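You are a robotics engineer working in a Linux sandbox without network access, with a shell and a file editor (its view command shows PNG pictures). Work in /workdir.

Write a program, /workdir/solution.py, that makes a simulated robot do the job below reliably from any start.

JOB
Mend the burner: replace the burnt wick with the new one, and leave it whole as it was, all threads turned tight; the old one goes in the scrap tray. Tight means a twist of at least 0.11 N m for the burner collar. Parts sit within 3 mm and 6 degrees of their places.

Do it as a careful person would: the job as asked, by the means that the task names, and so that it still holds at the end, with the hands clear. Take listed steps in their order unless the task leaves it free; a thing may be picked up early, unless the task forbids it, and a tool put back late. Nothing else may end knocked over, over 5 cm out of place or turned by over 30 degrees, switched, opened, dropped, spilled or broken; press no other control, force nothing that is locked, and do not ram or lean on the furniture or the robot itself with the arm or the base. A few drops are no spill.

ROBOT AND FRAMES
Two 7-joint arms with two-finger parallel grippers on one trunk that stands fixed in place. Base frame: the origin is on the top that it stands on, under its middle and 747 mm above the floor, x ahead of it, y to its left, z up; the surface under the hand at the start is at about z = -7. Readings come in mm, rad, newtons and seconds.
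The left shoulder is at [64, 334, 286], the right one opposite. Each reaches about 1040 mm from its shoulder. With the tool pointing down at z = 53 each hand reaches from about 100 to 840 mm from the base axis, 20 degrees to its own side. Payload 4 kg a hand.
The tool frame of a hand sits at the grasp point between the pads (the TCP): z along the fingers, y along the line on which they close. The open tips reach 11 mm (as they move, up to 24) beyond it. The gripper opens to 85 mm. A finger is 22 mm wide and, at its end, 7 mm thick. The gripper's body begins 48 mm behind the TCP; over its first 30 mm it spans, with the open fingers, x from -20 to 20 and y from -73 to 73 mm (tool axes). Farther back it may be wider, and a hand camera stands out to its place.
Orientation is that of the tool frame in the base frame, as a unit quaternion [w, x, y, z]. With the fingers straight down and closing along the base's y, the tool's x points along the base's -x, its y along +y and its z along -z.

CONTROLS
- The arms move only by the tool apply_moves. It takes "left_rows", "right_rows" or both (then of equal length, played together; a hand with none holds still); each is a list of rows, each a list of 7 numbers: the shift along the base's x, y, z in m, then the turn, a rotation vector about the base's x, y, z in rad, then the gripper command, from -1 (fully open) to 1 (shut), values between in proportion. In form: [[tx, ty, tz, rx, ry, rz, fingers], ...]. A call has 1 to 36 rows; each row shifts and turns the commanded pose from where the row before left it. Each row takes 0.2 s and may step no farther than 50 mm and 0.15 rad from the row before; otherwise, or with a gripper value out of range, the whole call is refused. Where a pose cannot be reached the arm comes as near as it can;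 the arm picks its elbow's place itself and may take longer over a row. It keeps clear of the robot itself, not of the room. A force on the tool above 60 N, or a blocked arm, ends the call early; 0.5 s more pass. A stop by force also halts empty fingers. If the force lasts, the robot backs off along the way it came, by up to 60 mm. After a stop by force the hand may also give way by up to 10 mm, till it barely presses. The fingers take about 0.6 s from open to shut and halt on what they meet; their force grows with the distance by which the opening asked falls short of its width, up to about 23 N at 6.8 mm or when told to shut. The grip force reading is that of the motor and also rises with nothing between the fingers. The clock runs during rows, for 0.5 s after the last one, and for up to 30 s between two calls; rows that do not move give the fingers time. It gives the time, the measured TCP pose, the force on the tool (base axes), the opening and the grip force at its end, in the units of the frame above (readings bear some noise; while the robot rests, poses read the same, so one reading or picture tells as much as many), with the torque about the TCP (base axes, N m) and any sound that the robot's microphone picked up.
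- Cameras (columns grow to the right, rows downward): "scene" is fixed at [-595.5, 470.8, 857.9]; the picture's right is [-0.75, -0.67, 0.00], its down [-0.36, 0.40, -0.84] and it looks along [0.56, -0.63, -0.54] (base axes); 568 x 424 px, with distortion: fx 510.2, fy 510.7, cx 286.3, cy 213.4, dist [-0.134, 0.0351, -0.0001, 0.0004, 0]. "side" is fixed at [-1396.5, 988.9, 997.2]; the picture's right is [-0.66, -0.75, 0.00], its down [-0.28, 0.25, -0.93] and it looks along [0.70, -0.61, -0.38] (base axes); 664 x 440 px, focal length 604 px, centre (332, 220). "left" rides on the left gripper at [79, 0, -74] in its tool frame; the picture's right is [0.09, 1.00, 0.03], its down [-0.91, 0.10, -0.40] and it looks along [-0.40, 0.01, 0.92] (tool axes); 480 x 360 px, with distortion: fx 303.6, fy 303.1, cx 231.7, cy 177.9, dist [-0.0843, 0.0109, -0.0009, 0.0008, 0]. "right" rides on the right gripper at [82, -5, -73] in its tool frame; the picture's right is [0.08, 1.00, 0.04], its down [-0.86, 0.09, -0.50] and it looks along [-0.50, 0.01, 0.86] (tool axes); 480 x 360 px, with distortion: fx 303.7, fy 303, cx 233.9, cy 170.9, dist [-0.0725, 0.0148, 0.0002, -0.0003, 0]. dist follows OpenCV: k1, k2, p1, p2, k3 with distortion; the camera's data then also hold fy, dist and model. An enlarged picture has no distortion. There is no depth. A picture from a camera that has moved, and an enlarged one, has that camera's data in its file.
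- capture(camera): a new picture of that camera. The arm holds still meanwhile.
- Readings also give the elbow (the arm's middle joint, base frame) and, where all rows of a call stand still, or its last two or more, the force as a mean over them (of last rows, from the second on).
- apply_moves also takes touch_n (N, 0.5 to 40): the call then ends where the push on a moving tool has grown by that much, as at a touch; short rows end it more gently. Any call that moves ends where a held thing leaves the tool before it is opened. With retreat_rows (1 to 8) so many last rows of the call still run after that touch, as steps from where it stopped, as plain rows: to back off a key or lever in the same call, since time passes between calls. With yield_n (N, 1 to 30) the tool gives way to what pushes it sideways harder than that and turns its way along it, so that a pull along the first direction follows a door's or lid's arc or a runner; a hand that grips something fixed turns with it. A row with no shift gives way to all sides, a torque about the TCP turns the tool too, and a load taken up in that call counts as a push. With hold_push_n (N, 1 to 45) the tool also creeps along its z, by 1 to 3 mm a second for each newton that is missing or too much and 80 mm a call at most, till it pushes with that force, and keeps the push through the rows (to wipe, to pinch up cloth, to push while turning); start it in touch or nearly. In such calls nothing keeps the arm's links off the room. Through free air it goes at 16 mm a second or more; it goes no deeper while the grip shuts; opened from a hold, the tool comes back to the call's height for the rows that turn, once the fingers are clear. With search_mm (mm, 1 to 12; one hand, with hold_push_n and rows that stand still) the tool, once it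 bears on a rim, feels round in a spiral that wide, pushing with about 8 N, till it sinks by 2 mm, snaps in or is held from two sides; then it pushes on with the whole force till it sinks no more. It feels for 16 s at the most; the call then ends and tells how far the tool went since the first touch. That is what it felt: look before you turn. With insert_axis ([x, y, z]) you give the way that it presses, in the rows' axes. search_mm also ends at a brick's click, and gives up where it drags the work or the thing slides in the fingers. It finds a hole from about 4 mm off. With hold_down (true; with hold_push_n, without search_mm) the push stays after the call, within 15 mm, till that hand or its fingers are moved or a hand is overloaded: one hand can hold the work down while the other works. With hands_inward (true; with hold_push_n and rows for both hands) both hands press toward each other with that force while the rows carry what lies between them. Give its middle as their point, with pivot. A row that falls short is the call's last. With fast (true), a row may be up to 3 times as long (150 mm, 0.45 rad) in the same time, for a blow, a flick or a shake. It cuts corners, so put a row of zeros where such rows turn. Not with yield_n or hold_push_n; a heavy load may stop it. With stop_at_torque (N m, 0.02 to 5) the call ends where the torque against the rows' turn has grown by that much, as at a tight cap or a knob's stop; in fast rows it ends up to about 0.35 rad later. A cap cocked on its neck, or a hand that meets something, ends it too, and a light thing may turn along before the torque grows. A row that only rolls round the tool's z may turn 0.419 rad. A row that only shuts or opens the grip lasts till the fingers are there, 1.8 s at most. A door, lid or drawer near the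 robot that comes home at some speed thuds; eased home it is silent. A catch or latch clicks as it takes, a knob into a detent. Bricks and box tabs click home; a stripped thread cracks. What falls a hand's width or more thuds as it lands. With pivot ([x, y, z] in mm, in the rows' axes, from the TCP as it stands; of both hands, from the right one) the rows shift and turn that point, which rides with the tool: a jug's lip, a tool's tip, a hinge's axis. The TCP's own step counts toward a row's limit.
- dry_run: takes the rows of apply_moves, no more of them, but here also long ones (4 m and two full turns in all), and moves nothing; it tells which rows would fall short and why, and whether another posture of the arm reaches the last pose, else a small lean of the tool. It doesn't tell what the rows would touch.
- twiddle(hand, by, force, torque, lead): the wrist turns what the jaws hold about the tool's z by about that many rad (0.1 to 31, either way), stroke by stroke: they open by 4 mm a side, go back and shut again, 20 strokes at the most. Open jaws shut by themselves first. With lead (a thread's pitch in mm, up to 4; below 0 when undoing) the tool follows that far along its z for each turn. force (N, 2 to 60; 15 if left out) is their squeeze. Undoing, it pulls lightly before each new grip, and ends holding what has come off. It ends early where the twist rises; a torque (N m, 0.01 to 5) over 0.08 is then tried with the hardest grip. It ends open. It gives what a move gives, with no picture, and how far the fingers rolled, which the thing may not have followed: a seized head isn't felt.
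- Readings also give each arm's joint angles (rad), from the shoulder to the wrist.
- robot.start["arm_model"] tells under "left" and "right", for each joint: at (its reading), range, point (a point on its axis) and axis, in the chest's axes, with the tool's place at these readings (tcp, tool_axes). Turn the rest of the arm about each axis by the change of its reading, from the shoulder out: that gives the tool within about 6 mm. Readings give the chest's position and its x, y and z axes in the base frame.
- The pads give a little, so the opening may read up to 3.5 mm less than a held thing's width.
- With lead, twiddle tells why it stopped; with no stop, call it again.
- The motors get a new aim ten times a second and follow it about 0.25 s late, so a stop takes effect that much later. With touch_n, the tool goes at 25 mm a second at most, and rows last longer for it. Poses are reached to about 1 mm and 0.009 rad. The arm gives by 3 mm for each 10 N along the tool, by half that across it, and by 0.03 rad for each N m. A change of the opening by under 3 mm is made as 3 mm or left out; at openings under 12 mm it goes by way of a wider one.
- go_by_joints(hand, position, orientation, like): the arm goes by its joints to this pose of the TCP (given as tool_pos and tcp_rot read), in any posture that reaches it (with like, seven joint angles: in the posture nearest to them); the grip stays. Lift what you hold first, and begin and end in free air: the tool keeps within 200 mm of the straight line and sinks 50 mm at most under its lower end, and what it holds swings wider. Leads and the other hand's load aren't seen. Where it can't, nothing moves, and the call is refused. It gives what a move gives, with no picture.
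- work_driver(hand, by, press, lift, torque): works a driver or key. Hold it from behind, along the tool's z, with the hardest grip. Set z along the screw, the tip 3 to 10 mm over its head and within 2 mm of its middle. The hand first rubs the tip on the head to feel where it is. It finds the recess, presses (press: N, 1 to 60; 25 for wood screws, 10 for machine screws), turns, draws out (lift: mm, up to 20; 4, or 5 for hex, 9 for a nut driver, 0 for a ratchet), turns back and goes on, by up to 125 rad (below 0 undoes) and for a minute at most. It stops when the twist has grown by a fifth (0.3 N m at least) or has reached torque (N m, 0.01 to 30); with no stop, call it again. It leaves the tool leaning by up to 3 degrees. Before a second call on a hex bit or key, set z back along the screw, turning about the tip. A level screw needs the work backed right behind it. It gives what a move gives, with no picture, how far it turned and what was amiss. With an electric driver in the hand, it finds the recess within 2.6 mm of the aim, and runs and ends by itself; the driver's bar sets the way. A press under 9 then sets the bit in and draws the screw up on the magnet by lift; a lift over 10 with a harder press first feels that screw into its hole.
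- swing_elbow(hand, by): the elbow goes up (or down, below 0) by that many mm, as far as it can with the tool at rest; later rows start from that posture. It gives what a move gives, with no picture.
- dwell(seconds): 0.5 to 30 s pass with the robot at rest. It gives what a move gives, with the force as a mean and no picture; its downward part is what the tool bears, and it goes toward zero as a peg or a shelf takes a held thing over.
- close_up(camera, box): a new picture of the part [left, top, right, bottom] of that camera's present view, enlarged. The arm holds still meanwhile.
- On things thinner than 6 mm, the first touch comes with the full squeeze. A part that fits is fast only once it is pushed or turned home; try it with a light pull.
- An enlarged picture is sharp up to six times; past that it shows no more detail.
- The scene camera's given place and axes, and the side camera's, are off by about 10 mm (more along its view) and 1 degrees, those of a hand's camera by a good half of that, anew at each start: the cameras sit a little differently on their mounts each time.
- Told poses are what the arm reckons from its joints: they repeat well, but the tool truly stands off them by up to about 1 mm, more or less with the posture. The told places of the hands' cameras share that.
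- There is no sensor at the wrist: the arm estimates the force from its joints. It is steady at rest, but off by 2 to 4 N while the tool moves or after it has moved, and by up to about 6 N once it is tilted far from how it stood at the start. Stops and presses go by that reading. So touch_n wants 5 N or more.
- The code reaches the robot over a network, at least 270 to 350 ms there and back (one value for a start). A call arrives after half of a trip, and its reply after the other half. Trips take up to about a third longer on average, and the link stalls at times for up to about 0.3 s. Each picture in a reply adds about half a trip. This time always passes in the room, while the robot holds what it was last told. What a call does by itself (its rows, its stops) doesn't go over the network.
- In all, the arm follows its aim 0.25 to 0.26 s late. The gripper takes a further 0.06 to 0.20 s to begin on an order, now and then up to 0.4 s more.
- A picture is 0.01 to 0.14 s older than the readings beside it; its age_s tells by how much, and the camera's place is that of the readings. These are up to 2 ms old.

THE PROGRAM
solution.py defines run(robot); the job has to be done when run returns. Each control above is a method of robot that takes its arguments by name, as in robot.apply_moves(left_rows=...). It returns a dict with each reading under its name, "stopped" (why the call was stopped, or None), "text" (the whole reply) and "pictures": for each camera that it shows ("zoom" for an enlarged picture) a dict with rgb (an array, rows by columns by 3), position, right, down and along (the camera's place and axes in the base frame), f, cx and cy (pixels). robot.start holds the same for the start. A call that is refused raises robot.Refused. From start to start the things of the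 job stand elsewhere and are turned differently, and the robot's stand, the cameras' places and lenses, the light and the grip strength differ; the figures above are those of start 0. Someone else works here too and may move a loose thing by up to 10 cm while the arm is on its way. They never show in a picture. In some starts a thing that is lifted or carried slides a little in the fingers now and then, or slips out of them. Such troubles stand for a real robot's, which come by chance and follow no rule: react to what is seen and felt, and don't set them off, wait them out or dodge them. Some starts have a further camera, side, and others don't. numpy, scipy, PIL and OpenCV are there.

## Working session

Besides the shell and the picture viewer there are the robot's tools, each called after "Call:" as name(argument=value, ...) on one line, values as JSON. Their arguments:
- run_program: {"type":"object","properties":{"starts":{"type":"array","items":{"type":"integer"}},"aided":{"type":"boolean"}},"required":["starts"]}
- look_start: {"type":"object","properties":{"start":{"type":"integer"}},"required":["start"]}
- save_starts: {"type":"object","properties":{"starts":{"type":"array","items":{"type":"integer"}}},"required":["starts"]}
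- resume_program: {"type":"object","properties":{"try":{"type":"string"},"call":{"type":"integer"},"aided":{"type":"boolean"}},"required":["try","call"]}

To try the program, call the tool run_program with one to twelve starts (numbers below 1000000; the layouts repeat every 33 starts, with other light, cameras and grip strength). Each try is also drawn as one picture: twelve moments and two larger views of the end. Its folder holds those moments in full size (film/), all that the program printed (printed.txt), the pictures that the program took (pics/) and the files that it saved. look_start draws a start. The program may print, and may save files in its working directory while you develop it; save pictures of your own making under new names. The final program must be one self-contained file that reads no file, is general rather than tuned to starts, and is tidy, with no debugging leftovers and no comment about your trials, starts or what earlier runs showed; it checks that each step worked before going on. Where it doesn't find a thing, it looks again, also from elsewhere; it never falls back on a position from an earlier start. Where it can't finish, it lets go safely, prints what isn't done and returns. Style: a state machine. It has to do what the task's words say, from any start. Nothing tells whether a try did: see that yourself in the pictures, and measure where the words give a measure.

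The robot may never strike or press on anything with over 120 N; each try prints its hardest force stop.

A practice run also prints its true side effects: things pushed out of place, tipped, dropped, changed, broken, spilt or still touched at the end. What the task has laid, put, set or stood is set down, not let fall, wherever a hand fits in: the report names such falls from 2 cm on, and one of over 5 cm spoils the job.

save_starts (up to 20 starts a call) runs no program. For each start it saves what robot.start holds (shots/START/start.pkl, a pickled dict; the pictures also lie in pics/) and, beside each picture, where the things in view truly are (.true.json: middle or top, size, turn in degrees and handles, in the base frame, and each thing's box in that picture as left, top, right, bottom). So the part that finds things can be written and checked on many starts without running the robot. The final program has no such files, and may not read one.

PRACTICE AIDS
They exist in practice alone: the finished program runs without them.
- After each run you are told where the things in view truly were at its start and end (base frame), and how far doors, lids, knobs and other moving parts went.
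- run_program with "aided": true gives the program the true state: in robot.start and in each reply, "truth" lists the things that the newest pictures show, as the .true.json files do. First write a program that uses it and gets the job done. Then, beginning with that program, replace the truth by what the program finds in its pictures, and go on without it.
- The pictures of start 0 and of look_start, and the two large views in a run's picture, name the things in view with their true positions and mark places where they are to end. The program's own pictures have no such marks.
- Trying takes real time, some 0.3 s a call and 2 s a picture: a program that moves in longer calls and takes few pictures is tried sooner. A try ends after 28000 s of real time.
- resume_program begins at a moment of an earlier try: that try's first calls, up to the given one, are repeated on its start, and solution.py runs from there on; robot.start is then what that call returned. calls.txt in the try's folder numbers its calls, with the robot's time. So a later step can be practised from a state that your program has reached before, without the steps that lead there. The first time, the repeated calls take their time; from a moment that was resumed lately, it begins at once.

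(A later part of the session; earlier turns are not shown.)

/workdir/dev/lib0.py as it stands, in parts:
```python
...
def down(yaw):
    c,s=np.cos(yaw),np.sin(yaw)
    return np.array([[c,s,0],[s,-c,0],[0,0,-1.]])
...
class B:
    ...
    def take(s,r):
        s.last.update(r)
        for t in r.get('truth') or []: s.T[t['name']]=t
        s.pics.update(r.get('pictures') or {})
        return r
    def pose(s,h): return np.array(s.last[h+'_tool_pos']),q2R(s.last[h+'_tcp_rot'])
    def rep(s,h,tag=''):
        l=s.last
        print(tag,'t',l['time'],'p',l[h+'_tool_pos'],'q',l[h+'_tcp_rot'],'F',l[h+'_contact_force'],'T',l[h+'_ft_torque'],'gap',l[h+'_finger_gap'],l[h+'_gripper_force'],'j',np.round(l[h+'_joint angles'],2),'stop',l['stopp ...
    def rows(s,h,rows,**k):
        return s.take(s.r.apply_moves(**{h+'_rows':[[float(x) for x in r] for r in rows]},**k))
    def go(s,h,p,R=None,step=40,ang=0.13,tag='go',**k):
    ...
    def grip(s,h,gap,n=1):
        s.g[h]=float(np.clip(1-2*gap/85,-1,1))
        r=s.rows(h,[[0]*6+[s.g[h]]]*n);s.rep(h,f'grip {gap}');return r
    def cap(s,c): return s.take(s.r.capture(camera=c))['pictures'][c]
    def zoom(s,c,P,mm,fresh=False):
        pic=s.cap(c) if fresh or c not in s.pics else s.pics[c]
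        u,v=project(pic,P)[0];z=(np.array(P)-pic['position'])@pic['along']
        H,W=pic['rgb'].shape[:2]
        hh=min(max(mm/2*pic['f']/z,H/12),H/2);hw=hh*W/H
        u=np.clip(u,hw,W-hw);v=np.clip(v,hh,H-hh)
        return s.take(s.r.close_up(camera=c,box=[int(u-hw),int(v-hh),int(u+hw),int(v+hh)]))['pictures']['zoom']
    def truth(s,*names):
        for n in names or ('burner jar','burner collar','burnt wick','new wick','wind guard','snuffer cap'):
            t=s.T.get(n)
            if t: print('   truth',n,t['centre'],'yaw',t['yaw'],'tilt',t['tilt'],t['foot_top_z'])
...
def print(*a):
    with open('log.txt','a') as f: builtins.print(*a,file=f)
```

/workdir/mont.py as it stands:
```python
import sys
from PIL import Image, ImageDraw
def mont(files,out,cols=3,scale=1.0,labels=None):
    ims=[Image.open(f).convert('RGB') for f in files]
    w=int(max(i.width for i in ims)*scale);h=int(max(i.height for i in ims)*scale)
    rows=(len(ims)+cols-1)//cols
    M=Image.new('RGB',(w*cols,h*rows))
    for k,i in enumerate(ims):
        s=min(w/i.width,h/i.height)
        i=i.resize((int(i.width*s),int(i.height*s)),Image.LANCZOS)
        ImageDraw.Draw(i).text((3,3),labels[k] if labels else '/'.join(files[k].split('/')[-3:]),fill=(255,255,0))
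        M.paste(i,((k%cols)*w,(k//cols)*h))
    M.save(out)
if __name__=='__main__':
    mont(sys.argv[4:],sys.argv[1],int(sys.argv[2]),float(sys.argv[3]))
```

```bash
cd /workdir; d=$(ls -d runs/*|tail -1); ls $d; cut -c1-400 $d/log.txt
```

```text
calls.txt
film
film.png
log.txt
pics
printed.txt
solution.py
grip 45 t 51.5 p [562.5, -586.4, 144.8] q [0.0, 0.233, 0.973, 0.0] F [-0.6, 0.1, -2.1] T [-0.23, -0.12, 0.12] gap 45.6 0.1 j [-0.22  0.77  0.48  1.31 -0.36  1.14 -2.88] stop None
go [ 563. -586.  144.] t 53.9 p [563.8, -586.6, 144.1] q [0.0, -0.233, 0.973, 0.001] F [0.7, 1.6, -0.6] T [-0.43, -0.01, 0.06] gap 45.6 0.1 j [-0.33  0.75  0.26  1.3  -0.2   1.12 -2.05] stop None
go [ 563.  -586.    75.4] t 55.5 p [562.5, -585.8, 75.0] q [0.0, -0.231, 0.973, 0.002] F [1.0, -1.3, -2.6] T [0.07, 0.1, 0.13] gap 45.6 0.1 j [-0.35  0.83  0.23  1.38 -0.21  0.96 -2.05] stop None
grip 0 t 57.2 p [562.5, -585.7, 75.3] q [0.0, -0.232, 0.973, 0.001] F [1.2, -1.3, -2.4] T [0.03, 0.13, 0.14] gap 31.2 25.1 j [-0.35  0.83  0.23  1.38 -0.21  0.96 -2.05] stop None
   truth burner jar [563.0, -585.0, 27.0] yaw -58.0 tilt 0 [-6.0, 61.0]
   truth burner collar [563.0, -585.0, 59.0] yaw -58.0 tilt 0 [52.0, 66.0]
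free turn t 59.2 p [562.5, -586.3, 75.5] q [-0.001, -0.279, 0.96, 0.001] F [0.2, 0.9, -0.8] T [-0.34, 0.0, 0.1] gap 31.2 24.7 j [-0.36  0.83  0.21  1.38 -0.19  0.96 -1.96] stop None
   truth burner jar [562.0, -586.0, 27.0] yaw -52.0 tilt 0 [-6.0, 61.0]
   truth burner collar [562.0, -586.0, 59.0] yaw -52.0 tilt 0 [52.0, 66.0]
free turn t 60.4 p [562.5, -585.8, 75.5] q [-0.001, -0.328, 0.945, 0.001] F [1.0, 0.0, -0.3] T [-0.08, 0.26, 0.24] gap 30.8 24.9 j [-0.37  0.83  0.19  1.38 -0.17  0.95 -1.88] stop None
   truth burner jar [562.0, -586.0, 27.0] yaw -49.0 tilt 0 [-6.0, 61.0]
   truth burner collar [562.0, -586.0, 59.0] yaw -49.0 tilt 0 [52.0, 66.0]
free turn t 61.6 p [562.6, -585.7, 75.5] q [-0.001, -0.375, 0.927, 0.001] F [0.5, 1.5, -1.9] T [-0.37, 0.11, 0.1] gap 30.8 24.8 j [-0.38  0.83  0.16  1.38 -0.15  0.95 -1.79] stop None
   truth burner jar [563.0, -585.0, 27.0] yaw -44.0 tilt 0 [-6.0, 61.0]
   truth burner collar [563.0, -585.0, 59.0] yaw -44.0 tilt 0 [52.0, 66.0]
free turn back t 62.8 p [562.4, -586.1, 75.5] q [-0.001, -0.33, 0.944, 0.001] F [-0.5, 0.1, -1.5] T [-0.21, -0.14, 0.04] gap 30.8 25.1 j [-0.37  0.83  0.19  1.38 -0.17  0.95 -1.87] stop None
   truth burner jar [562.0, -586.0, 27.0] yaw -49.0 tilt 0 [-6.0, 61.0]
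   truth burner collar [562.0, -586.0, 59.0] yaw -49.0 tilt 0 [52.0, 66.0]
free turn back t 64.0 p [562.3, -586.2, 75.5] q [-0.001, -0.281, 0.96, 0.001] F [-0.5, 1.0, 1.4] T [-0.42, 0.01, 0.14] gap 30.8 24.9 j [-0.35  0.83  0.22  1.38 -0.2   0.96 -1.96] stop None
   truth burner jar [562.0, -586.0, 27.0] yaw -55.0 tilt 0 [-6.0, 61.0]
   truth burner collar [562.0, -586.0, 59.0] yaw -55.0 tilt 0 [52.0, 66.0]
free turn back t 65.2 p [562.9, -586.0, 75.5] q [-0.001, -0.234, 0.972, 0.001] F [1.4, 0.5, -1.3] T [-0.39, 0.11, 0.14] gap 30.8 24.7 j [-0.34  0.84  0.25  1.38 -0.22  0.96 -2.04] stop None
   truth burner jar [563.0, -586.0, 27.0] yaw -61.0 tilt 0 [-6.0, 61.0]
   truth burner collar [563.0, -586.0, 59.0] yaw -61.0 tilt 0 [52.0, 66.0]
push 10 t 68.2 p [563.8, -586.7, 75.5] q [0.002, -0.373, 0.928, -0.002] F [-2.9, 2.5, 12.6] T [-0.34, -0.06, 0.1] gap 30.8 24.9 j [-0.38  0.83  0.18  1.38 -0.16  0.94 -1.78] stop None
   >> ["right joints allow a turn about the tool's z of: [1.745, -5.585]"] ['stopped', 'text', "right joints allow a turn about the tool's z of", 'truth', 'pictures']
   truth burner jar [564.0, -586.0, 27.0] yaw -59.0 tilt 0 [-6.0, 61.0]
   truth burner collar [564.0, -586.0, 59.0] yaw -45.0 tilt 0 [52.0, 66.0]
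push 15 t 71.1 p [564.2, -586.8, 75.0] q [0.002, -0.509, 0.861, -0.004] F [-4.1, 2.1, 15.2] T [-0.08, 0.09, 0.21] gap 30.8 24.5 j [-0.42  0.83  0.1   1.38 -0.09  0.93 -1.53] stop None
   >> ["right joints allow a turn about the tool's z of: [2.094, -5.411]"] ['stopped', 'text', "right joints allow a turn about the tool's z of", 'truth', 'pictures']
   truth burner jar [564.0, -586.0, 27.0] yaw -59.0 tilt 0 [-6.0, 61.0]
   truth burner collar [564.0, -586.0, 59.0] yaw -28.0 tilt 0 [52.0, 66.0]
push 20 t 74.1 p [567.4, -585.7, 74.8] q [0.002, -0.631, 0.776, -0.003] F [0.3, 3.9, 20.3] T [-0.22, 0.42, 0.02] gap 30.8 24.6 j [-0.45  0.83  0.03  1.36 -0.03  0.94 -1.29] stop None
   >> ["right joints allow a turn about the tool's z of: [2.443, -5.061]"] ['stopped', 'text', "right joints allow a turn about the tool's z of", 'truth', 'pictures']
   truth burner jar [568.0, -586.0, 27.0] yaw -43.0 tilt 0 [-6.0, 61.0]
   truth burner collar [568.0, -586.0, 59.0] yaw -11.0 tilt 0 [52.0, 66.0]
   truth burner jar [568.0, -586.0, 27.0] yaw -43.0 tilt 0 [-6.0, 61.0]
   truth burner collar [568.0, -586.0, 59.0] yaw -11.0 tilt 0 [52.0, 66.0]
```

```bash
cd /workdir; d=$(ls -d runs/*|tail -1); python3 mont.py pics/m1.png 3 1 $d/pics/*zoom*.png runs/006_start2/pics/035_zoom.png
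```

```text
(no output)
```

View /workdir/pics/m1.png

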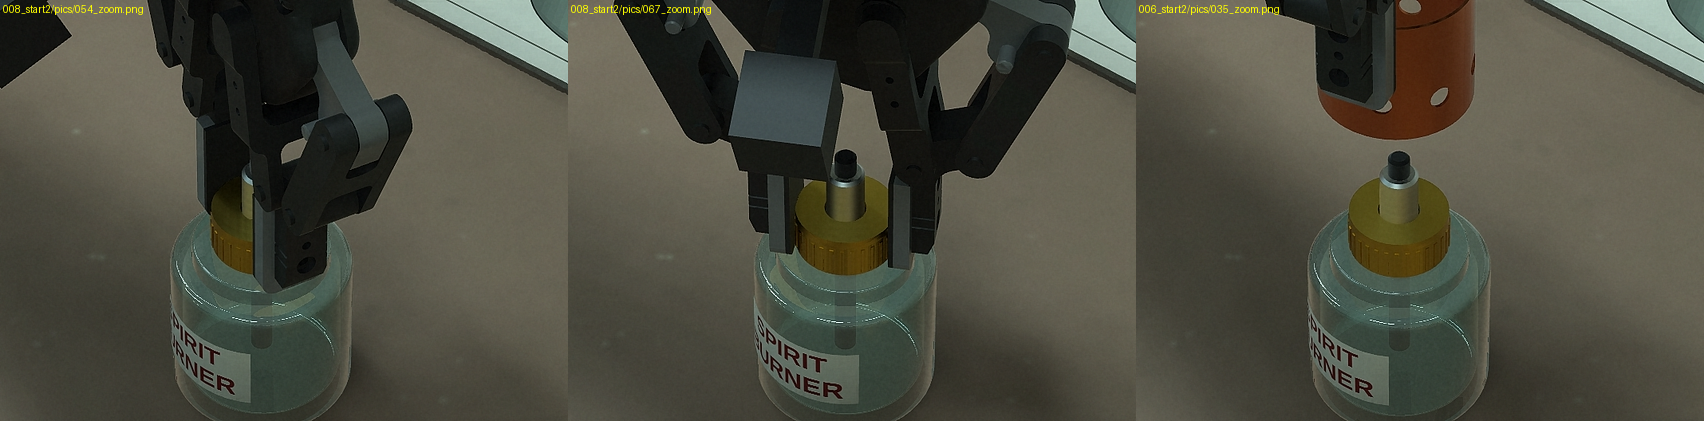

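```bash
cd /workdir; cat >> dev/lib0.py <<'E'
def last(r): print('   >>',[l for l in r['text'].split('\n') if not l.startswith(('left_','right_','chest','time'))])
E
cat > dev/e2.py <<'E'
def run(robot):
    b=B(robot);h='right'
    b.cap(h)
    J=b.T['burner jar'];c=np.array(J['centre'][:2]);z0=J['foot_top_z'][0];S=J['size'][0]/60
    R=down(np.pi*0.85)
    b.grip(h,45)
    b.go(h,[*c,z0+61.5*S+26],R,step=20)
    b.grip(h,0);b.truth('burner jar','burner collar')
    for F in (12,12):
        r=b.rows(h,[[0,0,0,0,0,0,1]]*5+[[0,0,0,0,0,0.08,1]]*6,hold_push_n=F);b.rep(h,f'push {F}');b.truth('burner jar','burner collar')
    for F in (4,4,4,4,4):
        r=b.rows(h,[[0,0,0,0,0,0,1]]*2+[[0,0,0,0,0,0.2,1]]*5,hold_push_n=F);b.rep(h,f'push {F}');b.truth('burner jar','burner collar')
    last(r)
    b.zoom('scene',[*c,z0+60],130)
    for i in range(4):
        r=b.take(robot.twiddle(hand=h,by=-3,lead=-2));b.rep(h,'twiddle');last(r);b.truth('burner jar','burner collar')
    b.zoom('scene',[*c,z0+60],130)
E
cat dev/lib0.py dev/e2.py > solution.py
```

```text
(no output)
```

Call:
resume_program(try="runs/006_start2", call=36, aided=true)

```text
start 2: the program ran to its end; ended at 173 s after 18 calls; force stops 0; side effects: lamp collar is still touched; lamp collar was turned back after it was tightened; picture: runs/009_start2/film.png
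truly, at the start (base frame, mm): burner jar middle [563.0, -587.0, 27.0], turned -58.0 degrees; new wick middle [455.0, -500.0, 2.0], turned -172.0 degrees; wind guard middle [563.0, -587.0, 66.0], turned -58.0 degrees; snuffer cap middle [563.0, -587.0, 87.0], turned -58.0 degrees; burner collar middle [563.0, -587.0, 59.0], turned -58.0 degrees; burnt wick middle [563.0, -587.0, 47.0], turned -58.0 degrees; scrap tray top [411.0, -346.0, -2.0], turned -46.0 degrees; thumb nut middle [357.0, -23.0, 19.0], turned -34.0 degrees; rubber pad middle [416.0, -105.0, 10.0], turned -28.0 degrees; wick stand middle [617.0, -710.0, 14.0], turned -106.0 degrees; wooden block middle [416.0, -105.0, 0.0], turned -28.0 degrees; mould carton middle [518.0, 96.0, 28.0], turned -56.0 degrees; thumb nut middle [315.0, 5.0, 19.0], turned -34.0 degrees; guide pin middle [280.0, 29.0, 19.0], turned -34.0 degrees; pin block middle [302.0, 14.0, 2.0], turned -34.0 degrees; scrap tray middle [411.0, -346.0, 7.0], turned -46.0 degrees
truly, at the end (base frame, mm): burner jar middle [566.0, -586.0, 33.0], turned 113.0 degrees; new wick middle [455.0, -500.0, 2.0], turned -172.0 degrees; wind guard middle [524.0, -707.0, 15.0], turned -52.0 degrees; snuffer cap middle [474.0, -656.0, 16.0], turned -58.0 degrees; burner collar middle [566.0, -586.0, 66.0], turned -162.0 degrees; burnt wick middle [567.0, -586.0, 52.0], turned 113.0 degrees; scrap tray top [411.0, -346.0, -2.0], turned -46.0 degrees; wick stand middle [617.0, -710.0, 14.0], turned -106.0 degrees; leaflet middle [764.0, -398.0, 135.0], turned -41.0 degrees; scrap tray middle [411.0, -346.0, 7.0], turned -46.0 degrees; thumb nut middle [357.0, -23.0, 19.0], turned -34.0 degrees; rubber pad middle [416.0, -105.0, 10.0], turned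 -28.0 degrees; wooden block middle [416.0, -105.0, 0.0], turned -28.0 degrees; mould carton middle [518.0, 96.0, 28.0], turned -56.0 degrees; thumb nut middle [315.0, 5.0, 19.0], turned -34.0 degrees; guide pin middle [280.0, 29.0, 19.0], turned -34.0 degrees
```

```bash
cd /workdir; d=$(ls -d runs/*|tail -1); cut -c1-500 $d/log.txt
```

```text
grip 45 t 51.5 p [562.4, -586.4, 144.8] q [0.0, 0.233, 0.973, 0.0] F [-0.7, 0.1, -2.0] T [-0.22, -0.14, 0.12] gap 45.6 0.1 j [-0.22  0.77  0.48  1.31 -0.36  1.14 -2.88] stop None
go [ 563.  -586.    78.4] t 53.1 p [563.2, -586.6, 78.5] q [0.0, 0.233, 0.973, 0.001] F [-0.6, 1.6, -1.5] T [-0.32, 0.01, 0.01] gap 45.6 0.1 j [-0.23  0.86  0.46  1.38 -0.41  1.   -2.84] stop None
grip 0 t 54.8 p [563.2, -586.8, 79.0] q [0.001, 0.235, 0.972, 0.001] F [-0.5, 1.4, -0.7] T [-0.35, -0.02, -0.02] gap 30.8 24.9 j [-0.23  0.86  0.46  1.38 -0.41  1.   -2.84] stop None
   truth burner jar [563.0, -587.0, 27.0] yaw -58.0 tilt 0 [-6.0, 61.0]
   truth burner collar [563.0, -587.0, 59.0] yaw -58.0 tilt 0 [52.0, 66.0]
push 12 t 57.8 p [564.5, -587.6, 78.1] q [0.004, -0.002, 1.0, -0.002] F [-3.7, 1.3, 12.1] T [-0.24, -0.14, 0.22] gap 30.8 25.0 j [-0.29  0.84  0.35  1.38 -0.32  0.97 -2.44] stop None
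   truth burner jar [564.0, -587.0, 27.0] yaw -56.0 tilt 0 [-6.0, 61.0]
   truth burner collar [564.0, -587.0, 59.0] yaw -30.0 tilt 0 [52.0, 66.0]
push 12 t 60.8 p [564.8, -587.5, 77.8] q [0.003, -0.239, 0.971, -0.001] F [-2.9, 0.5, 11.5] T [-0.2, 0.0, 0.12] gap 30.8 24.3 j [-0.35  0.83  0.23  1.37 -0.22  0.96 -2.03] stop None
   truth burner jar [565.0, -587.0, 27.0] yaw -55.0 tilt 0 [-6.0, 61.0]
   truth burner collar [565.0, -587.0, 59.0] yaw -3.0 tilt 0 [52.0, 66.0]
push 4 t 63.4 p [564.8, -586.1, 78.1] q [0.0, -0.676, 0.737, -0.002] F [-0.7, -1.5, 5.8] T [0.22, -0.05, 0.12] gap 30.8 24.8 j [-0.47  0.83 -0.    1.37  0.    0.94 -1.19] stop None
   truth burner jar [565.0, -586.0, 27.0] yaw -52.0 tilt 0 [-6.0, 61.0]
   truth burner collar [565.0, -586.0, 59.0] yaw 55.0 tilt 0 [52.0, 66.0]
push 4 t 66.1 p [565.2, -586.8, 78.3] q [0.001, 0.946, -0.324, 0.004] F [0.5, -0.5, 6.5] T [-0.01, -0.2, 0.09] gap 30.8 25.0 j [-0.6   0.84 -0.24  1.36  0.22  0.95 -0.35] stop None
   truth burner jar [565.0, -587.0, 27.0] yaw -51.0 tilt 0 [-6.0, 61.0]
   truth burner collar [565.0, -587.0, 60.0] yaw 112.0 tilt 0 [53.0, 66.0]
push 4 t 68.8 p [565.0, -586.8, 78.5] q [0.002, 0.986, 0.169, 0.001] F [1.4, -0.4, 2.9] T [0.05, 0.17, 0.19] gap 30.8 24.4 j [-0.72  0.89 -0.48  1.35  0.44  1.    0.5 ] stop None
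   truth burner jar [565.0, -586.0, 27.0] yaw -47.0 tilt 0 [-6.0, 61.0]
   truth burner collar [565.0, -586.0, 60.0] yaw 169.0 tilt 0 [53.0, 67.0]
push 4 t 71.5 p [564.9, -586.1, 79.0] q [0.003, 0.783, 0.622, 0.0] F [1.3, 1.1, 5.3] T [-0.37, 0.36, 0.05] gap 30.8 24.9 j [-0.82  0.95 -0.7   1.35  0.64  1.07  1.37] stop None
   truth burner jar [565.0, -586.0, 27.0] yaw -45.0 tilt 0 [-6.0, 61.0]
   truth burner collar [565.0, -586.0, 60.0] yaw -133.0 tilt 0 [53.0, 67.0]
push 4 t 74.2 p [564.6, -586.1, 79.2] q [0.002, 0.387, 0.922, 0.0] F [1.2, 1.4, 5.5] T [-0.34, 0.31, 0.12] gap 30.8 24.7 j [-0.9   1.02 -0.89  1.34  0.81  1.15  2.27] stop None
   truth burner jar [564.0, -586.0, 27.0] yaw -43.0 tilt 0 [-6.0, 61.0]
   truth burner collar [564.0, -586.0, 60.0] yaw -76.0 tilt 0 [54.0, 67.0]
   >> ["right joints allow a turn about the tool's z of: [6.283, -0.873]"]
twiddle t 106.8 p [564.1, -585.2, 81.0] q [0.0, 0.452, 0.892, 0.001] F [0.4, -0.5, 1.1] T [-0.16, 0.08, 0.11] gap 47.1 0.1 j [-0.85  0.97 -0.78  1.34  0.7   1.11  2.19] stop None
   >> ['fingers rolled: -3.002', 'strokes: 3']
   truth burner jar [564.0, -586.0, 27.0] yaw 89.0 tilt 0 [-6.0, 61.0]
   truth burner collar [564.0, -586.0, 61.0] yaw 96.0 tilt 0 [54.0, 68.0]
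twiddle t 123.9 p [564.4, -585.7, 85.9] q [0.0, 0.119, 0.993, 0.0] F [1.5, -1.0, -2.9] T [0.11, 0.14, 0.07] gap 30.8 24.9 j [-0.89  1.   -0.87  1.34  0.78  1.16  2.84] stop it has come off its thread and is still held
   >> ['fingers rolled: -2.793', 'strokes: 2', 'stopped: it has come off its thread and is still held']
   truth burner jar [565.0, -585.0, 32.0] yaw -151.0 tilt 0 [-1.0, 66.0]
   truth burner collar [565.0, -585.0, 66.0] yaw -104.0 tilt 0 [59.0, 73.0]
twiddle t 155.4 p [564.2, -585.7, 87.9] q [-0.002, 0.188, 0.982, -0.001] F [1.4, 0.5, -0.1] T [-0.18, 0.16, 0.02] gap 46.7 0.0 j [-0.86  0.97 -0.8   1.33  0.71  1.13  2.74] stop None
   >> ['fingers rolled: -3.002', 'strokes: 3']
   truth burner jar [563.0, -585.0, 27.0] yaw -15.0 tilt 0 [-6.0, 61.0]
   truth burner collar [563.0, -585.0, 61.0] yaw 68.0 tilt 0 [54.0, 68.0]
twiddle t 172.4 p [565.7, -586.1, 93.2] q [-0.003, 0.104, 0.995, 0.0] F [-0.2, 0.3, -3.1] T [-0.14, -0.02, 0.13] gap 30.8 24.0 j [-0.86  0.97 -0.81  1.32  0.72  1.15  2.92] stop it has come off its thread and is still held
   >> ['fingers rolled: -2.269', 'strokes: 2', 'stopped: it has come off its thread and is still held']
   truth burner jar [566.0, -586.0, 33.0] yaw 113.0 tilt 0 [-1.0, 67.0]
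   truth burner collar [567.0, -586.0, 67.0] yaw -162.0 tilt 0 [60.0, 74.0]
```

```bash
cd /workdir; cat > dev/e2.py <<'E'
def tr(b,tag=''):
    j=b.T['burner jar'];c=b.T['burner collar'];l=b.last;h='right'
    print(tag,'t',l['time'],'p',l[h+'_tool_pos'],'F',l[h+'_contact_force'],'Tz',l[h+'_ft_torque'][2],'gap',l[h+'_finger_gap'],'| jar',j['centre'],j['yaw'],j['tilt'],'collar',c['centre'],c['foot_top_z'],c['yaw'],c['tilt'],'rel',(c['yaw']-j['yaw'])%360,l['stopped'] or '')
def run(robot):
    b=B(robot);h='right'
    b.cap(h)
    J=b.T['burner jar'];c=np.array(J['centre'][:2]);z0=J['foot_top_z'][0];S=J['size'][0]/60
    R=down(np.pi*0.85)
    b.grip(h,45)
    b.go(h,[*c,z0+61.5*S+26],R,step=20)
    for k in range(5):
        b.grip(h,0)
        if k==0:
            r=b.rows(h,[[0,0,0,0,0,0,1]]*5+[[0,0,0,0,0,0.1,1]]*4,hold_push_n=14);tr(b,'break')
        else:
            r=b.rows(h,[[0,0,0,0,0,0,1]]*4+[[0,0,0,0,0,0.2,1]]*2,hold_push_n=6);tr(b,'first')
        for i in range(2):
            r=b.rows(h,[[0,0,0,0,0,0,1]]*2+[[0,0,0,0,0,0.4,1]]*5,hold_push_n=6);tr(b,'turn')
        b.rows(h,[[0,0,0.002,0,0,0,1]]*2);tr(b,'LIFT')
        if b.T['burner jar']['centre'][2]<28.5: break
        b.rows(h,[[0,0,-0.002,0,0,0,1]]*2);tr(b,'down')
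        b.grip(h,45)
        b.rows(h,[[0,0,0,0,0,-0.4,b.g[h]]]*11);tr(b,'back')
    b.rows(h,[[0,0,0.01,0,0,0,1]]*4);tr(b,'LIFT')
    b.zoom('scene',[*c,z0+80],100)
    b.cap(h);b.zoom(h,[*c,z0+90],80)
E
cat dev/lib0.py dev/e2.py > solution.py
```

```text
(no output)
```

Call:
resume_program(try="runs/006_start2", call=36, aided=true)

```text
start 2: the program ran to its end; ended at 70 s after 13 calls; force stops 0; side effects: lamp collar is still touched; lamp collar was turned back after it was tightened; picture: runs/010_start2/film.png
truly, at the start (base frame, mm): burner jar middle [563.0, -587.0, 27.0], turned -58.0 degrees; new wick middle [455.0, -500.0, 2.0], turned -172.0 degrees; wind guard middle [563.0, -587.0, 66.0], turned -58.0 degrees; snuffer cap middle [563.0, -587.0, 87.0], turned -58.0 degrees; burner collar middle [563.0, -587.0, 59.0], turned -58.0 degrees; burnt wick middle [563.0, -587.0, 47.0], turned -58.0 degrees; scrap tray top [411.0, -346.0, -2.0], turned -46.0 degrees; thumb nut middle [357.0, -23.0, 19.0], turned -34.0 degrees; rubber pad middle [416.0, -105.0, 10.0], turned -28.0 degrees; wick stand middle [617.0, -710.0, 14.0], turned -106.0 degrees; wooden block middle [416.0, -105.0, 0.0], turned -28.0 degrees; mould carton middle [518.0, 96.0, 28.0], turned -56.0 degrees; thumb nut middle [315.0, 5.0, 19.0], turned -34.0 degrees; guide pin middle [280.0, 29.0, 19.0], turned -34.0 degrees; pin block middle [302.0, 14.0, 2.0], turned -34.0 degrees; scrap tray middle [411.0, -346.0, 7.0], turned -46.0 degrees
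truly, at the end (base frame, mm): burner jar middle [564.0, -585.0, 65.0], turned -51.0 degrees; new wick middle [455.0, -500.0, 2.0], turned -172.0 degrees; wind guard middle [524.0, -707.0, 15.0], turned -52.0 degrees; snuffer cap middle [474.0, -656.0, 16.0], turned -58.0 degrees; burner collar middle [564.0, -585.0, 98.0], turned -165.0 degrees; burnt wick middle [564.0, -585.0, 85.0], turned -51.0 degrees; scrap tray top [411.0, -346.0, -2.0], turned -46.0 degrees; wick stand middle [617.0, -710.0, 14.0], turned -106.0 degrees; leaflet middle [764.0, -398.0, 135.0], turned -41.0 degrees; scrap tray middle [411.0, -346.0, 7.0], turned -46.0 degrees; thumb nut middle [357.0, -23.0, 19.0], turned -34.0 degrees; rubber pad middle [416.0, -105.0, 10.0], turned -28.0 degrees; wooden block middle [416.0, -105.0, 0.0], turned -28.0 degrees; mould carton middle [518.0, 96.0, 28.0], turned -56.0 degrees; thumb nut middle [315.0, 5.0, 19.0], turned -34.0 degrees; guide pin middle [280.0, 29.0, 19.0], turned -34.0 degrees
```

```bash
cd /workdir; d=$(ls -d runs/*|tail -1); cut -c1-500 $d/log.txt | grep -v ^grip | sed 's/\.0\b//g'; tail -1 $d/calls.txt; python3 mont.py pics/m1.png 3 1.2 $(ls $d/pics/*.png|tail -3)
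```

```text
go [ 563.  -586.    78.4] t 53.1 p [563.2, -586.6, 78.5] q [0, 0.233, 0.973, 0.001] F [-0.6, 1.6, -1.5] T [-0.32, 0.01, 0.01] gap 45.6 0.1 j [-0.23  0.86  0.46  1.38 -0.41  1.   -2.84] stop None
break t 57.4 p [564.7, -587.6, 77.3] F [-3.1, 1.1, 14.4] Tz 0.16 gap 30.8 | jar [564, -587, 27] -56 0 collar [564, -587, 59] [52, 66] -34 0 rel 22 
turn t 61.6 p [564.8, -586.5, 77.9] F [-1, 1.4, 4.5] Tz 0.05 gap 30.8 | jar [565, -587, 27] -53 0 collar [565, -587, 59] [52, 66] 80 0 rel 133 
turn t 65.8 p [565.2, -587, 78.3] F [-0.5, -1.6, 6.9] Tz 0.11 gap 30.8 | jar [566, -587, 27] -51 0 collar [566, -587, 60] [53, 67] -165 0 rel 246 
LIFT t 67 p [564.4, -586.6, 78.2] F [-0.4, -1.3, 1.4] Tz 0.09 gap 30.8 | jar [565, -586, 27] -51 0 collar [565, -586, 60] [53, 67] -165 0 rel 246 
LIFT t 68.6 p [563.1, -586, 116.8] F [1.8, 1.2, -5.5] Tz 0.1 gap 30.8 | jar [564, -585, 66] -51 0 collar [564, -586, 98] [92, 105] -165 0 rel 246 
49 70.2 s close_up
```

View /workdir/pics/m1.png

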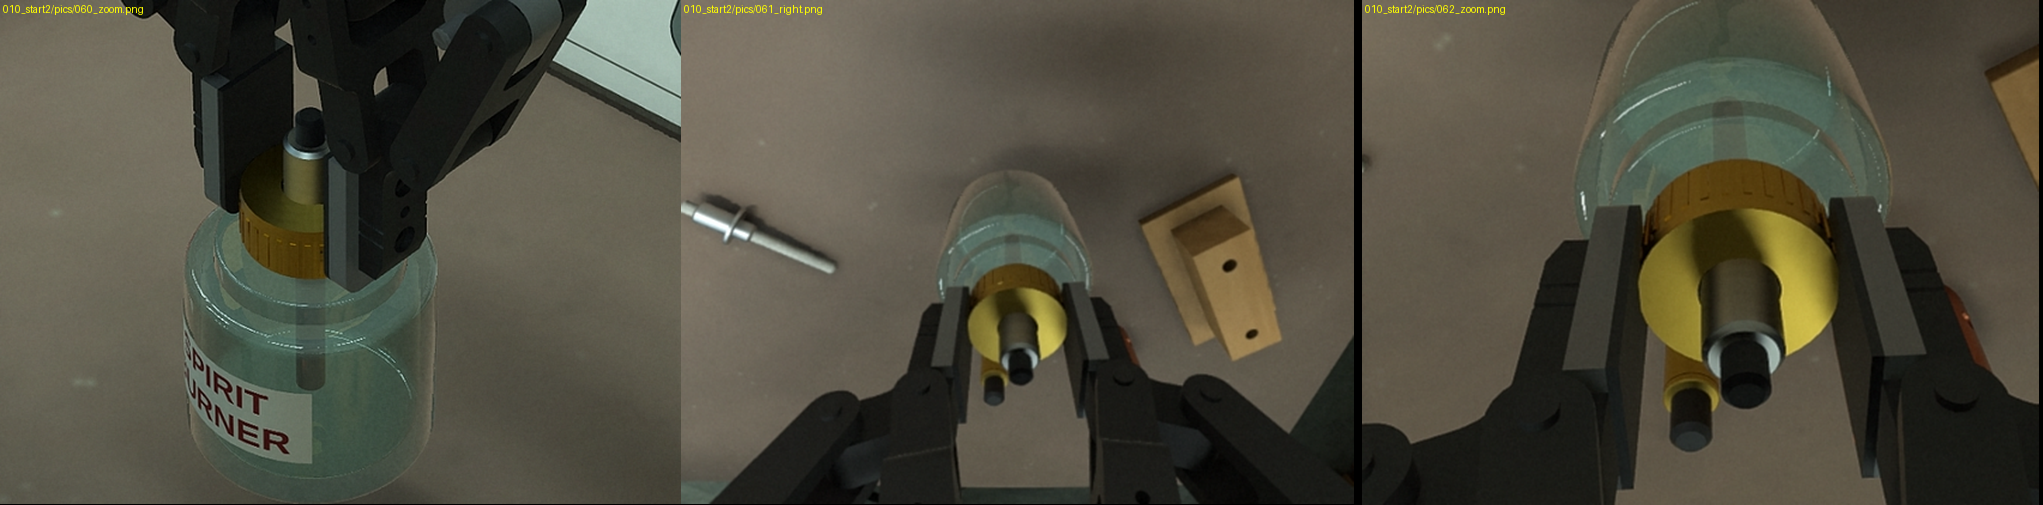

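```bash
cd /workdir; sed -i 's/\[\[0,0,0.002,0,0,0,1\]\]\*2/[[0,0,0.004,0,0,0,1]]*2/; s/\[\[0,0,-0.002,0,0,0,1\]\]\*2/[[0,0,-0.0025,0,0,0,1]]*2/' dev/e2.py; cat dev/lib0.py dev/e2.py > solution.py
```

```text
(no output)
```

Call:
resume_program(try="runs/006_start2", call=36, aided=true)

```text
start 2: the program ran to its end; ended at 112 s after 29 calls; force stops 0; side effects: lamp collar is still touched; picture: runs/011_start2/film.png
truly, at the start (base frame, mm): burner jar middle [563.0, -587.0, 27.0], turned -58.0 degrees; new wick middle [455.0, -500.0, 2.0], turned -172.0 degrees; wind guard middle [563.0, -587.0, 66.0], turned -58.0 degrees; snuffer cap middle [563.0, -587.0, 87.0], turned -58.0 degrees; burner collar middle [563.0, -587.0, 59.0], turned -58.0 degrees; burnt wick middle [563.0, -587.0, 47.0], turned -58.0 degrees; scrap tray top [411.0, -346.0, -2.0], turned -46.0 degrees; thumb nut middle [357.0, -23.0, 19.0], turned -34.0 degrees; rubber pad middle [416.0, -105.0, 10.0], turned -28.0 degrees; wick stand middle [617.0, -710.0, 14.0], turned -106.0 degrees; wooden block middle [416.0, -105.0, 0.0], turned -28.0 degrees; mould carton middle [518.0, 96.0, 28.0], turned -56.0 degrees; thumb nut middle [315.0, 5.0, 19.0], turned -34.0 degrees; guide pin middle [280.0, 29.0, 19.0], turned -34.0 degrees; pin block middle [302.0, 14.0, 2.0], turned -34.0 degrees; scrap tray middle [411.0, -346.0, 7.0], turned -46.0 degrees
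truly, at the end (base frame, mm): burner jar middle [567.0, -582.0, 27.0], turned -1.0 degrees; new wick middle [455.0, -500.0, 2.0], turned -172.0 degrees; wind guard middle [524.0, -707.0, 15.0], turned -52.0 degrees; snuffer cap middle [474.0, -656.0, 16.0], turned -58.0 degrees; burner collar middle [567.0, -583.0, 104.0], turned -37.0 degrees; burnt wick middle [567.0, -582.0, 47.0], turned -9.0 degrees; scrap tray top [411.0, -346.0, -2.0], turned -46.0 degrees; wick stand middle [617.0, -710.0, 14.0], turned -106.0 degrees; leaflet middle [764.0, -398.0, 135.0], turned -41.0 degrees; scrap tray middle [411.0, -346.0, 7.0], turned -46.0 degrees; thumb nut middle [357.0, -23.0, 19.0], turned -34.0 degrees; rubber pad middle [416.0, -105.0, 10.0], turned -28.0 degrees; wooden block middle [416.0, -105.0, 0.0], turned -28.0 degrees; mould carton middle [518.0, 96.0, 28.0], turned -56.0 degrees; thumb nut middle [315.0, 5.0, 19.0], turned -34.0 degrees; guide pin middle [280.0, 29.0, 19.0], turned -34.0 degrees
```

```bash
cd /workdir; d=$(ls -d runs/*|tail -1); cut -c1-500 $d/log.txt | grep -v ^grip | sed 's/\.0\b//g'; tail -1 $d/calls.txt; python3 mont.py pics/m1.png 3 1.0 $(ls $d/pics/*.png|tail -3)
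```

```text
go [ 563.  -586.    78.4] t 53.1 p [563.4, -586.7, 79] q [0, 0.233, 0.973, 0.001] F [-0.7, 1.6, -1.2] T [-0.32, -0.01, 0] gap 45.6 0.1 j [-0.23  0.86  0.46  1.38 -0.41  1.   -2.84] stop None
break t 57.4 p [564.5, -587.3, 76.7] F [-3, 0.9, 14.4] Tz 0.16 gap 30.8 | jar [564, -587, 27] -57 0 collar [564, -587, 59] [52, 66] -34 0 rel 23 
turn t 61.5 p [563.6, -586.4, 77.4] F [-0.7, 1.2, 3.7] Tz 0.06 gap 30.8 | jar [564, -587, 27] -57 0 collar [564, -587, 59] [52, 66] 80 0 rel 137 
turn t 65.8 p [565.1, -587, 77.6] F [-0.9, 0.9, 8.4] Tz -0.03 gap 30.8 | jar [566, -586, 27] -53 0 collar [566, -586, 60] [53, 67] -165 0 rel 248 
LIFT t 67 p [562.8, -586.7, 79.1] F [-0.7, 0.8, -1.7] Tz -0.07 gap 30.8 | jar [563, -586, 29] -53 0 collar [563, -586, 61] [54, 68] -165 0 rel 248 
down t 68.2 p [563.3, -586.7, 77.7] F [-2, 1.5, 3.8] Tz -0.12 gap 30.8 | jar [564, -586, 27] -53 0 collar [564, -586, 60] [53, 67] -165 0 rel 248 
back t 73.8 p [563.6, -586.4, 75.2] F [-0.5, 1.1, -1.9] Tz 0.2 gap 45.2 | jar [564, -586, 27] -53 0 collar [564, -586, 60] [53, 67] -165 0 rel 248 
first t 78 p [563.6, -586.8, 75.4] F [0.1, 2.6, 4.9] Tz 0.13 gap 31.5 | jar [564, -587, 27] -53 0 collar [564, -587, 60] [53, 67] -143 0 rel 270 
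turn t 82.2 p [564, -587.1, 75.5] F [0.8, -0.2, 3.4] Tz 0.18 gap 31.5 | jar [564, -587, 27] -52 0 collar [564, -587, 61] [54, 68] -29 0 rel 23 
turn t 86.4 p [565, -586.5, 74.6] F [1.1, 2.7, 6.5] Tz 0.07 gap 31.2 | jar [565, -586, 27] -37 0 collar [565, -587, 61] [54, 68] 82 0 rel 119 
LIFT t 87.6 p [562.9, -586.4, 76.9] F [-0.3, 0.9, -2.7] Tz 0.29 gap 31.2 | jar [563, -586, 30] -37 0 collar [563, -586, 64] [57, 70] 82 0 rel 119 
down t 88.8 p [563.5, -586.6, 74.6] F [-1.1, 1.6, 2] Tz 0.41 gap 31.2 | jar [563, -587, 27] -37 0 collar [563, -587, 61] [54, 68] 82 0 rel 119 
back t 95 p [563.3, -586.7, 73.2] F [-0.5, 0.2, -0.9] Tz 0.14 gap 45.6 | jar [561, -580, 27] -46 0 collar [561, -580, 61] [54, 68] 73 0 rel 119 
first t 99.1 p [563.8, -585.8, 74.5] F [-0.9, 2.5, 8.6] Tz 0.11 gap 31.5 | jar [559, -585, 27] -45 0 collar [559, -585, 61] [54, 68] 95 0 rel 140 
turn t 103.2 p [564, -587, 74.5] F [1, -1.5, 6.8] Tz 0.08 gap 31.5 | jar [566, -592, 27] -22 0 collar [566, -592, 62] [55, 69] -151 0 rel 231 
turn t 107.4 p [566, -587.2, 74.7] F [0.7, -0.9, 5.7] Tz 0.11 gap 31.2 | jar [570, -584, 27] -2 0 collar [570, -583, 62] [55, 69] -37 0 rel 325 
LIFT t 108.6 p [562.9, -585.9, 76.3] F [-0.4, 0.9, -1.3] Tz 0.02 gap 31.2 | jar [567, -582, 27] -1 0 collar [567, -582, 64] [57, 71] -37 0 rel 324 
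LIFT t 110.2 p [563.1, -586.5, 117.4] F [-0.7, -0.5, -2.2] Tz 0 gap 31.2 | jar [567, -582, 27] -1 0 collar [567, -583, 105] [98, 112] -37 0 rel 324 
65 111.8 s close_up
```

View /workdir/pics/m1.png

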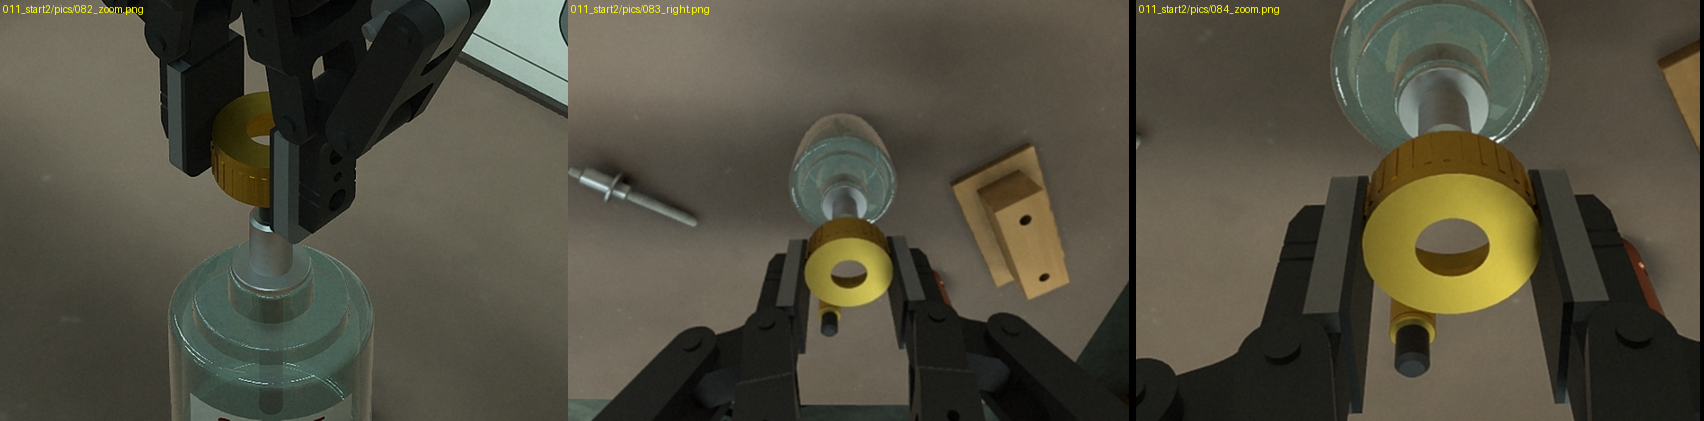

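```bash
cd /workdir; sed -n '1,3p' dev/e2.py >> dev/lib0.py; cat > dev/e2.py <<'E'
def run(robot):
    b=B(robot);h='right'
    b.cap(h)
    J=b.T['burner jar'];c=np.array(J['centre'][:2]);z0=J['foot_top_z'][0];S=J['size'][0]/60
    b.grip(h,45)
    b.rows(h,[[0,0,0,0,0,0.4,b.g[h]]]*13)
    R=down(np.pi*0.85+5.2)
    b.go(h,[*c,z0+61.5*S+27],R,step=20)
    for i in range(3):
        b.rows(h,[[0,0,0,0,0,-0.05,b.g[h]]]*3);tr(b,'open')
    b.grip(h,0)
    for i in range(3):
        b.rows(h,[[0,0,0,0,0,-0.05,b.g[h]]]*3);tr(b,'free')
    for F in (5,5,10,10,15,15,20,20,25,25,30,30,36,36):
        r=b.rows(h,[[0,0,0,0,0,0,1]]*3+[[0,0,0,0,0,-0.05,1]]*6,hold_push_n=F);tr(b,f'push {F}')
        if len(r['text'].split('\n'))>21:last(r)
    b.rows(h,[[0,0,0.004,0,0,0,1]]*3);tr(b,'LIFT')
    b.grip(h,45)
    b.rows(h,[[0,0,0.01,0,0,0,b.g[h]]]*4);tr(b,'LIFT')
    # positioning accuracy
    rng=np.random.default_rng(0)
    for k in range(4):
        t=np.array([*c,150])+rng.uniform(-15,15,3)
        out=[]
        for i in range(5):
            p,R0=b.pose(h);w=Rot.from_matrix(R@R0.T).as_rotvec()
            b.rows(h,[[*(t-p)/1000,*w,b.g[h]]]+[[0]*6+[b.g[h]]]*(0 if k<2 else 3));p,R0=b.pose(h)
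            out.append(np.r_[p-t,1000*Rot.from_matrix(R@R0.T).as_rotvec()].round(1).tolist())
        b.cap(h);p,R0=b.pose(h)
        print(out,p-t)
E
cat dev/lib0.py dev/e2.py > solution.py
```

```text
(no output)
```

Call:
resume_program(try="runs/006_start2", call=36, aided=true)

```text
start 2: the program crashed; ended at 110 s after 29 calls; force stops 0; side effects: the hand isn't clear of lamp wick burnt; picture: runs/012_start2/film.png
truly, at the start (base frame, mm): burner jar middle [563.0, -587.0, 27.0], turned -58.0 degrees; new wick middle [455.0, -500.0, 2.0], turned -172.0 degrees; wind guard middle [563.0, -587.0, 66.0], turned -58.0 degrees; snuffer cap middle [563.0, -587.0, 87.0], turned -58.0 degrees; burner collar middle [563.0, -587.0, 59.0], turned -58.0 degrees; burnt wick middle [563.0, -587.0, 47.0], turned -58.0 degrees; scrap tray top [411.0, -346.0, -2.0], turned -46.0 degrees; thumb nut middle [357.0, -23.0, 19.0], turned -34.0 degrees; rubber pad middle [416.0, -105.0, 10.0], turned -28.0 degrees; wick stand middle [617.0, -710.0, 14.0], turned -106.0 degrees; wooden block middle [416.0, -105.0, 0.0], turned -28.0 degrees; mould carton middle [518.0, 96.0, 28.0], turned -56.0 degrees; thumb nut middle [315.0, 5.0, 19.0], turned -34.0 degrees; guide pin middle [280.0, 29.0, 19.0], turned -34.0 degrees; pin block middle [302.0, 14.0, 2.0], turned -34.0 degrees; scrap tray middle [411.0, -346.0, 7.0], turned -46.0 degrees
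truly, at the end (base frame, mm): burner jar middle [570.0, -590.0, 27.0], turned 45.0 degrees; new wick middle [455.0, -500.0, 2.0], turned -172.0 degrees; wind guard middle [524.0, -707.0, 15.0], turned -52.0 degrees; snuffer cap middle [474.0, -656.0, 16.0], turned -58.0 degrees; burner collar middle [570.0, -590.0, 59.0], turned 40.0 degrees; burnt wick middle [570.0, -590.0, 47.0], turned 45.0 degrees; scrap tray top [411.0, -346.0, -2.0], turned -46.0 degrees; wick stand middle [617.0, -710.0, 14.0], turned -106.0 degrees; leaflet middle [764.0, -398.0, 135.0], turned -41.0 degrees; scrap tray middle [411.0, -346.0, 7.0], turned -46.0 degrees; thumb nut middle [357.0, -23.0, 19.0], turned -34.0 degrees; rubber pad middle [416.0, -105.0, 10.0], turned -28.0 degrees; wooden block middle [416.0, -105.0, 0.0], turned -28.0 degrees; mould carton middle [518.0, 96.0, 28.0], turned -56.0 degrees; thumb nut middle [315.0, 5.0, 19.0], turned -34.0 degrees; guide pin middle [280.0, 29.0, 19.0], turned -34.0 degrees
Traceback (most recent call last):
  File "solution.py", line 89, in run
    b.rows(h,[[*(t-p)/1000,*w,b.g[h]]]+[[0]*6+[b.g[h]]]*(0 if k<2 else 3));p,R0=b.pose(h)
    ~~~~~~^^^^^^^^^^^^^^^^^^^^^^^^^^^^^^^^^^^^^^^^^^^^^^^^^^^^^^^^^^^^^^^^
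  File "solution.py", line 31, in rows
    return s.take(s.r.apply_moves(**{h+'_rows':[[float(x) for x in r] for r in rows]},**k))
                  ~~~~~~~~~~~~~~~^^^^^^^^^^^^^^^^^^^^^^^^^^^^^^^^^^^^^^^^^^^^^^^^^^^^^^^^^
Refused: row 1 steps farther than a row can; nothing moved
```

```bash
cd /workdir; d=$(ls -d runs/*|tail -1); cut -c1-500 $d/log.txt | grep -v ^grip | sed 's/\.0\b//g'; tail -1 $d/calls.txt
```

```text
go [ 563.  -586.    79.4] t 58.4 p [563.4, -586.1, 78.3] q [-0.001, 0.7, 0.714, -0.002] F [-1.6, 0.5, 0.2] T [-0.21, -0.21, 0.18] gap 45.6 0 j [-0.98  1.18 -1.22  1.34  1.09  1.35  1.37] stop None
open t 59.8 p [563.5, -586.4, 79.2] F [-0.3, 0.9, -0.3] Tz 0.06 gap 45.6 | jar [563, -586, 27] -58 0 collar [563, -586, 59] [52, 66] -58 0 rel 0 
open t 61.1 p [563, -586.3, 78.8] F [-0.8, 2.4, 0.4] Tz 0.23 gap 45.6 | jar [563, -586, 27] -58 0 collar [563, -586, 59] [52, 66] -58 0 rel 0 
open t 62.5 p [563, -585.8, 79.3] F [-0.7, 0.4, 0] Tz 0.2 gap 45.6 | jar [563, -586, 27] -58 0 collar [563, -586, 59] [52, 66] -58 0 rel 0 
free t 65.3 p [563.2, -586.1, 79.2] F [1, 0.9, -1.9] Tz 0.12 gap 30.8 | jar [563, -587, 27] -65 0 collar [563, -587, 59] [52, 66] -65 0 rel 0 
free t 66.7 p [563.4, -585.9, 79.2] F [1.4, 0.1, 0.1] Tz 0.41 gap 30.8 | jar [563, -586, 27] -74 0 collar [563, -586, 59] [52, 66] -74 0 rel 0 
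free t 68.1 p [563.2, -586.1, 79.2] F [0.5, 0.4, 1.3] Tz 0.06 gap 30.8 | jar [562, -586, 27] -82 0 collar [562, -586, 59] [52, 66] -82 0 rel 0 
push 5 t 70.7 p [564.7, -586.4, 78.9] F [-1.2, 1.7, 5.1] Tz 0.29 gap 30.8 | jar [564, -587, 27] -98 0 collar [564, -587, 59] [52, 66] -98 0 rel 0 
push 5 t 73.3 p [564, -586.8, 78.8] F [-0.7, 1.7, 3.9] Tz 0.23 gap 30.8 | jar [563, -586, 28] -114 0 collar [563, -587, 59] [52, 66] -115 0 rel 359 
push 10 t 75.9 p [565.9, -586.6, 78.1] F [-0.1, -0.5, 9.8] Tz 0.25 gap 30.8 | jar [565, -586, 27] -128 0 collar [565, -586, 59] [52, 66] -131 0 rel 357 
push 10 t 78.6 p [565.9, -586.7, 77.8] F [-0.2, 1.4, 10.4] Tz 0.16 gap 30.8 | jar [565, -586, 27] -144 0 collar [565, -586, 59] [52, 66] -148 0 rel 356 
push 15 t 81.2 p [566.9, -587.7, 76.6] F [0.4, -1.8, 12.4] Tz 0.21 gap 30.8 | jar [566, -587, 27] -160 0 collar [566, -587, 59] [52, 66] -165 0 rel 355 
push 15 t 83.8 p [566.5, -588.5, 74.7] F [-0.7, -0.7, 12.4] Tz 0.22 gap 30.8 | jar [566, -588, 27] -178 0 collar [566, -588, 59] [52, 66] 177 0 rel 355 
push 20 t 86.3 p [566, -590.4, 74.6] F [-1.6, -1.6, 21.2] Tz 0.31 gap 30.8 | jar [566, -589, 27] 165 0 collar [566, -589, 59] [52, 65] 160 0 rel 355 
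push 20 t 88.9 p [565.7, -590.2, 74.6] F [-3.7, -3, 20.7] Tz 0.31 gap 30.8 | jar [566, -589, 27] 148 0 collar [566, -589, 59] [52, 65] 143 0 rel 355 
push 25 t 91.5 p [565.9, -590.5, 74.6] F [-4.5, -2.5, 23.9] Tz 0.33 gap 30.8 | jar [566, -589, 27] 131 0 collar [566, -590, 59] [52, 65] 126 0 rel 355 
push 25 t 94.1 p [565.5, -590.2, 74.7] F [-3.8, -3.1, 23.7] Tz 0.24 gap 30.8 | jar [566, -590, 27] 114 0 collar [566, -590, 59] [52, 66] 109 0 rel 355 
push 30 t 96.7 p [566, -590.3, 74.6] F [-4.7, -2.4, 29.1] Tz 0.39 gap 30.8 | jar [567, -590, 27] 97 0 collar [567, -590, 59] [52, 65] 92 0 rel 355 
push 30 t 99.3 p [566.9, -589.9, 74.5] F [-4.5, -0.9, 30.7] Tz 0.32 gap 30.8 | jar [568, -589, 27] 80 0 collar [568, -589, 59] [52, 65] 75 0 rel 355 
push 36 t 101.8 p [568.4, -590.3, 74.8] F [-5.8, 0.6, 33.1] Tz 0.43 gap 30.8 | jar [570, -590, 27] 63 0 collar [570, -590, 59] [52, 65] 58 0 rel 355 
push 36 t 104.4 p [568.9, -590.2, 74.8] F [-5.9, 1.1, 36.5] Tz 0.39 gap 30.8 | jar [570, -591, 27] 46 0 collar [570, -591, 59] [52, 65] 41 0 rel 355 
LIFT t 105.8 p [568.6, -590.1, 74.8] F [1.1, -0.3, 18.6] Tz 0.11 gap 30.8 | jar [570, -591, 27] 45 0 collar [570, -591, 59] [52, 66] 40 0 rel 355 
LIFT t 109.3 p [563.4, -585.9, 100.3] F [0.3, 0.8, -2.3] Tz 0.06 gap 45.2 | jar [570, -590, 27] 45 0 collar [570, -590, 59] [52, 66] 40 0 rel 355 
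64 109.3 s apply_moves
```

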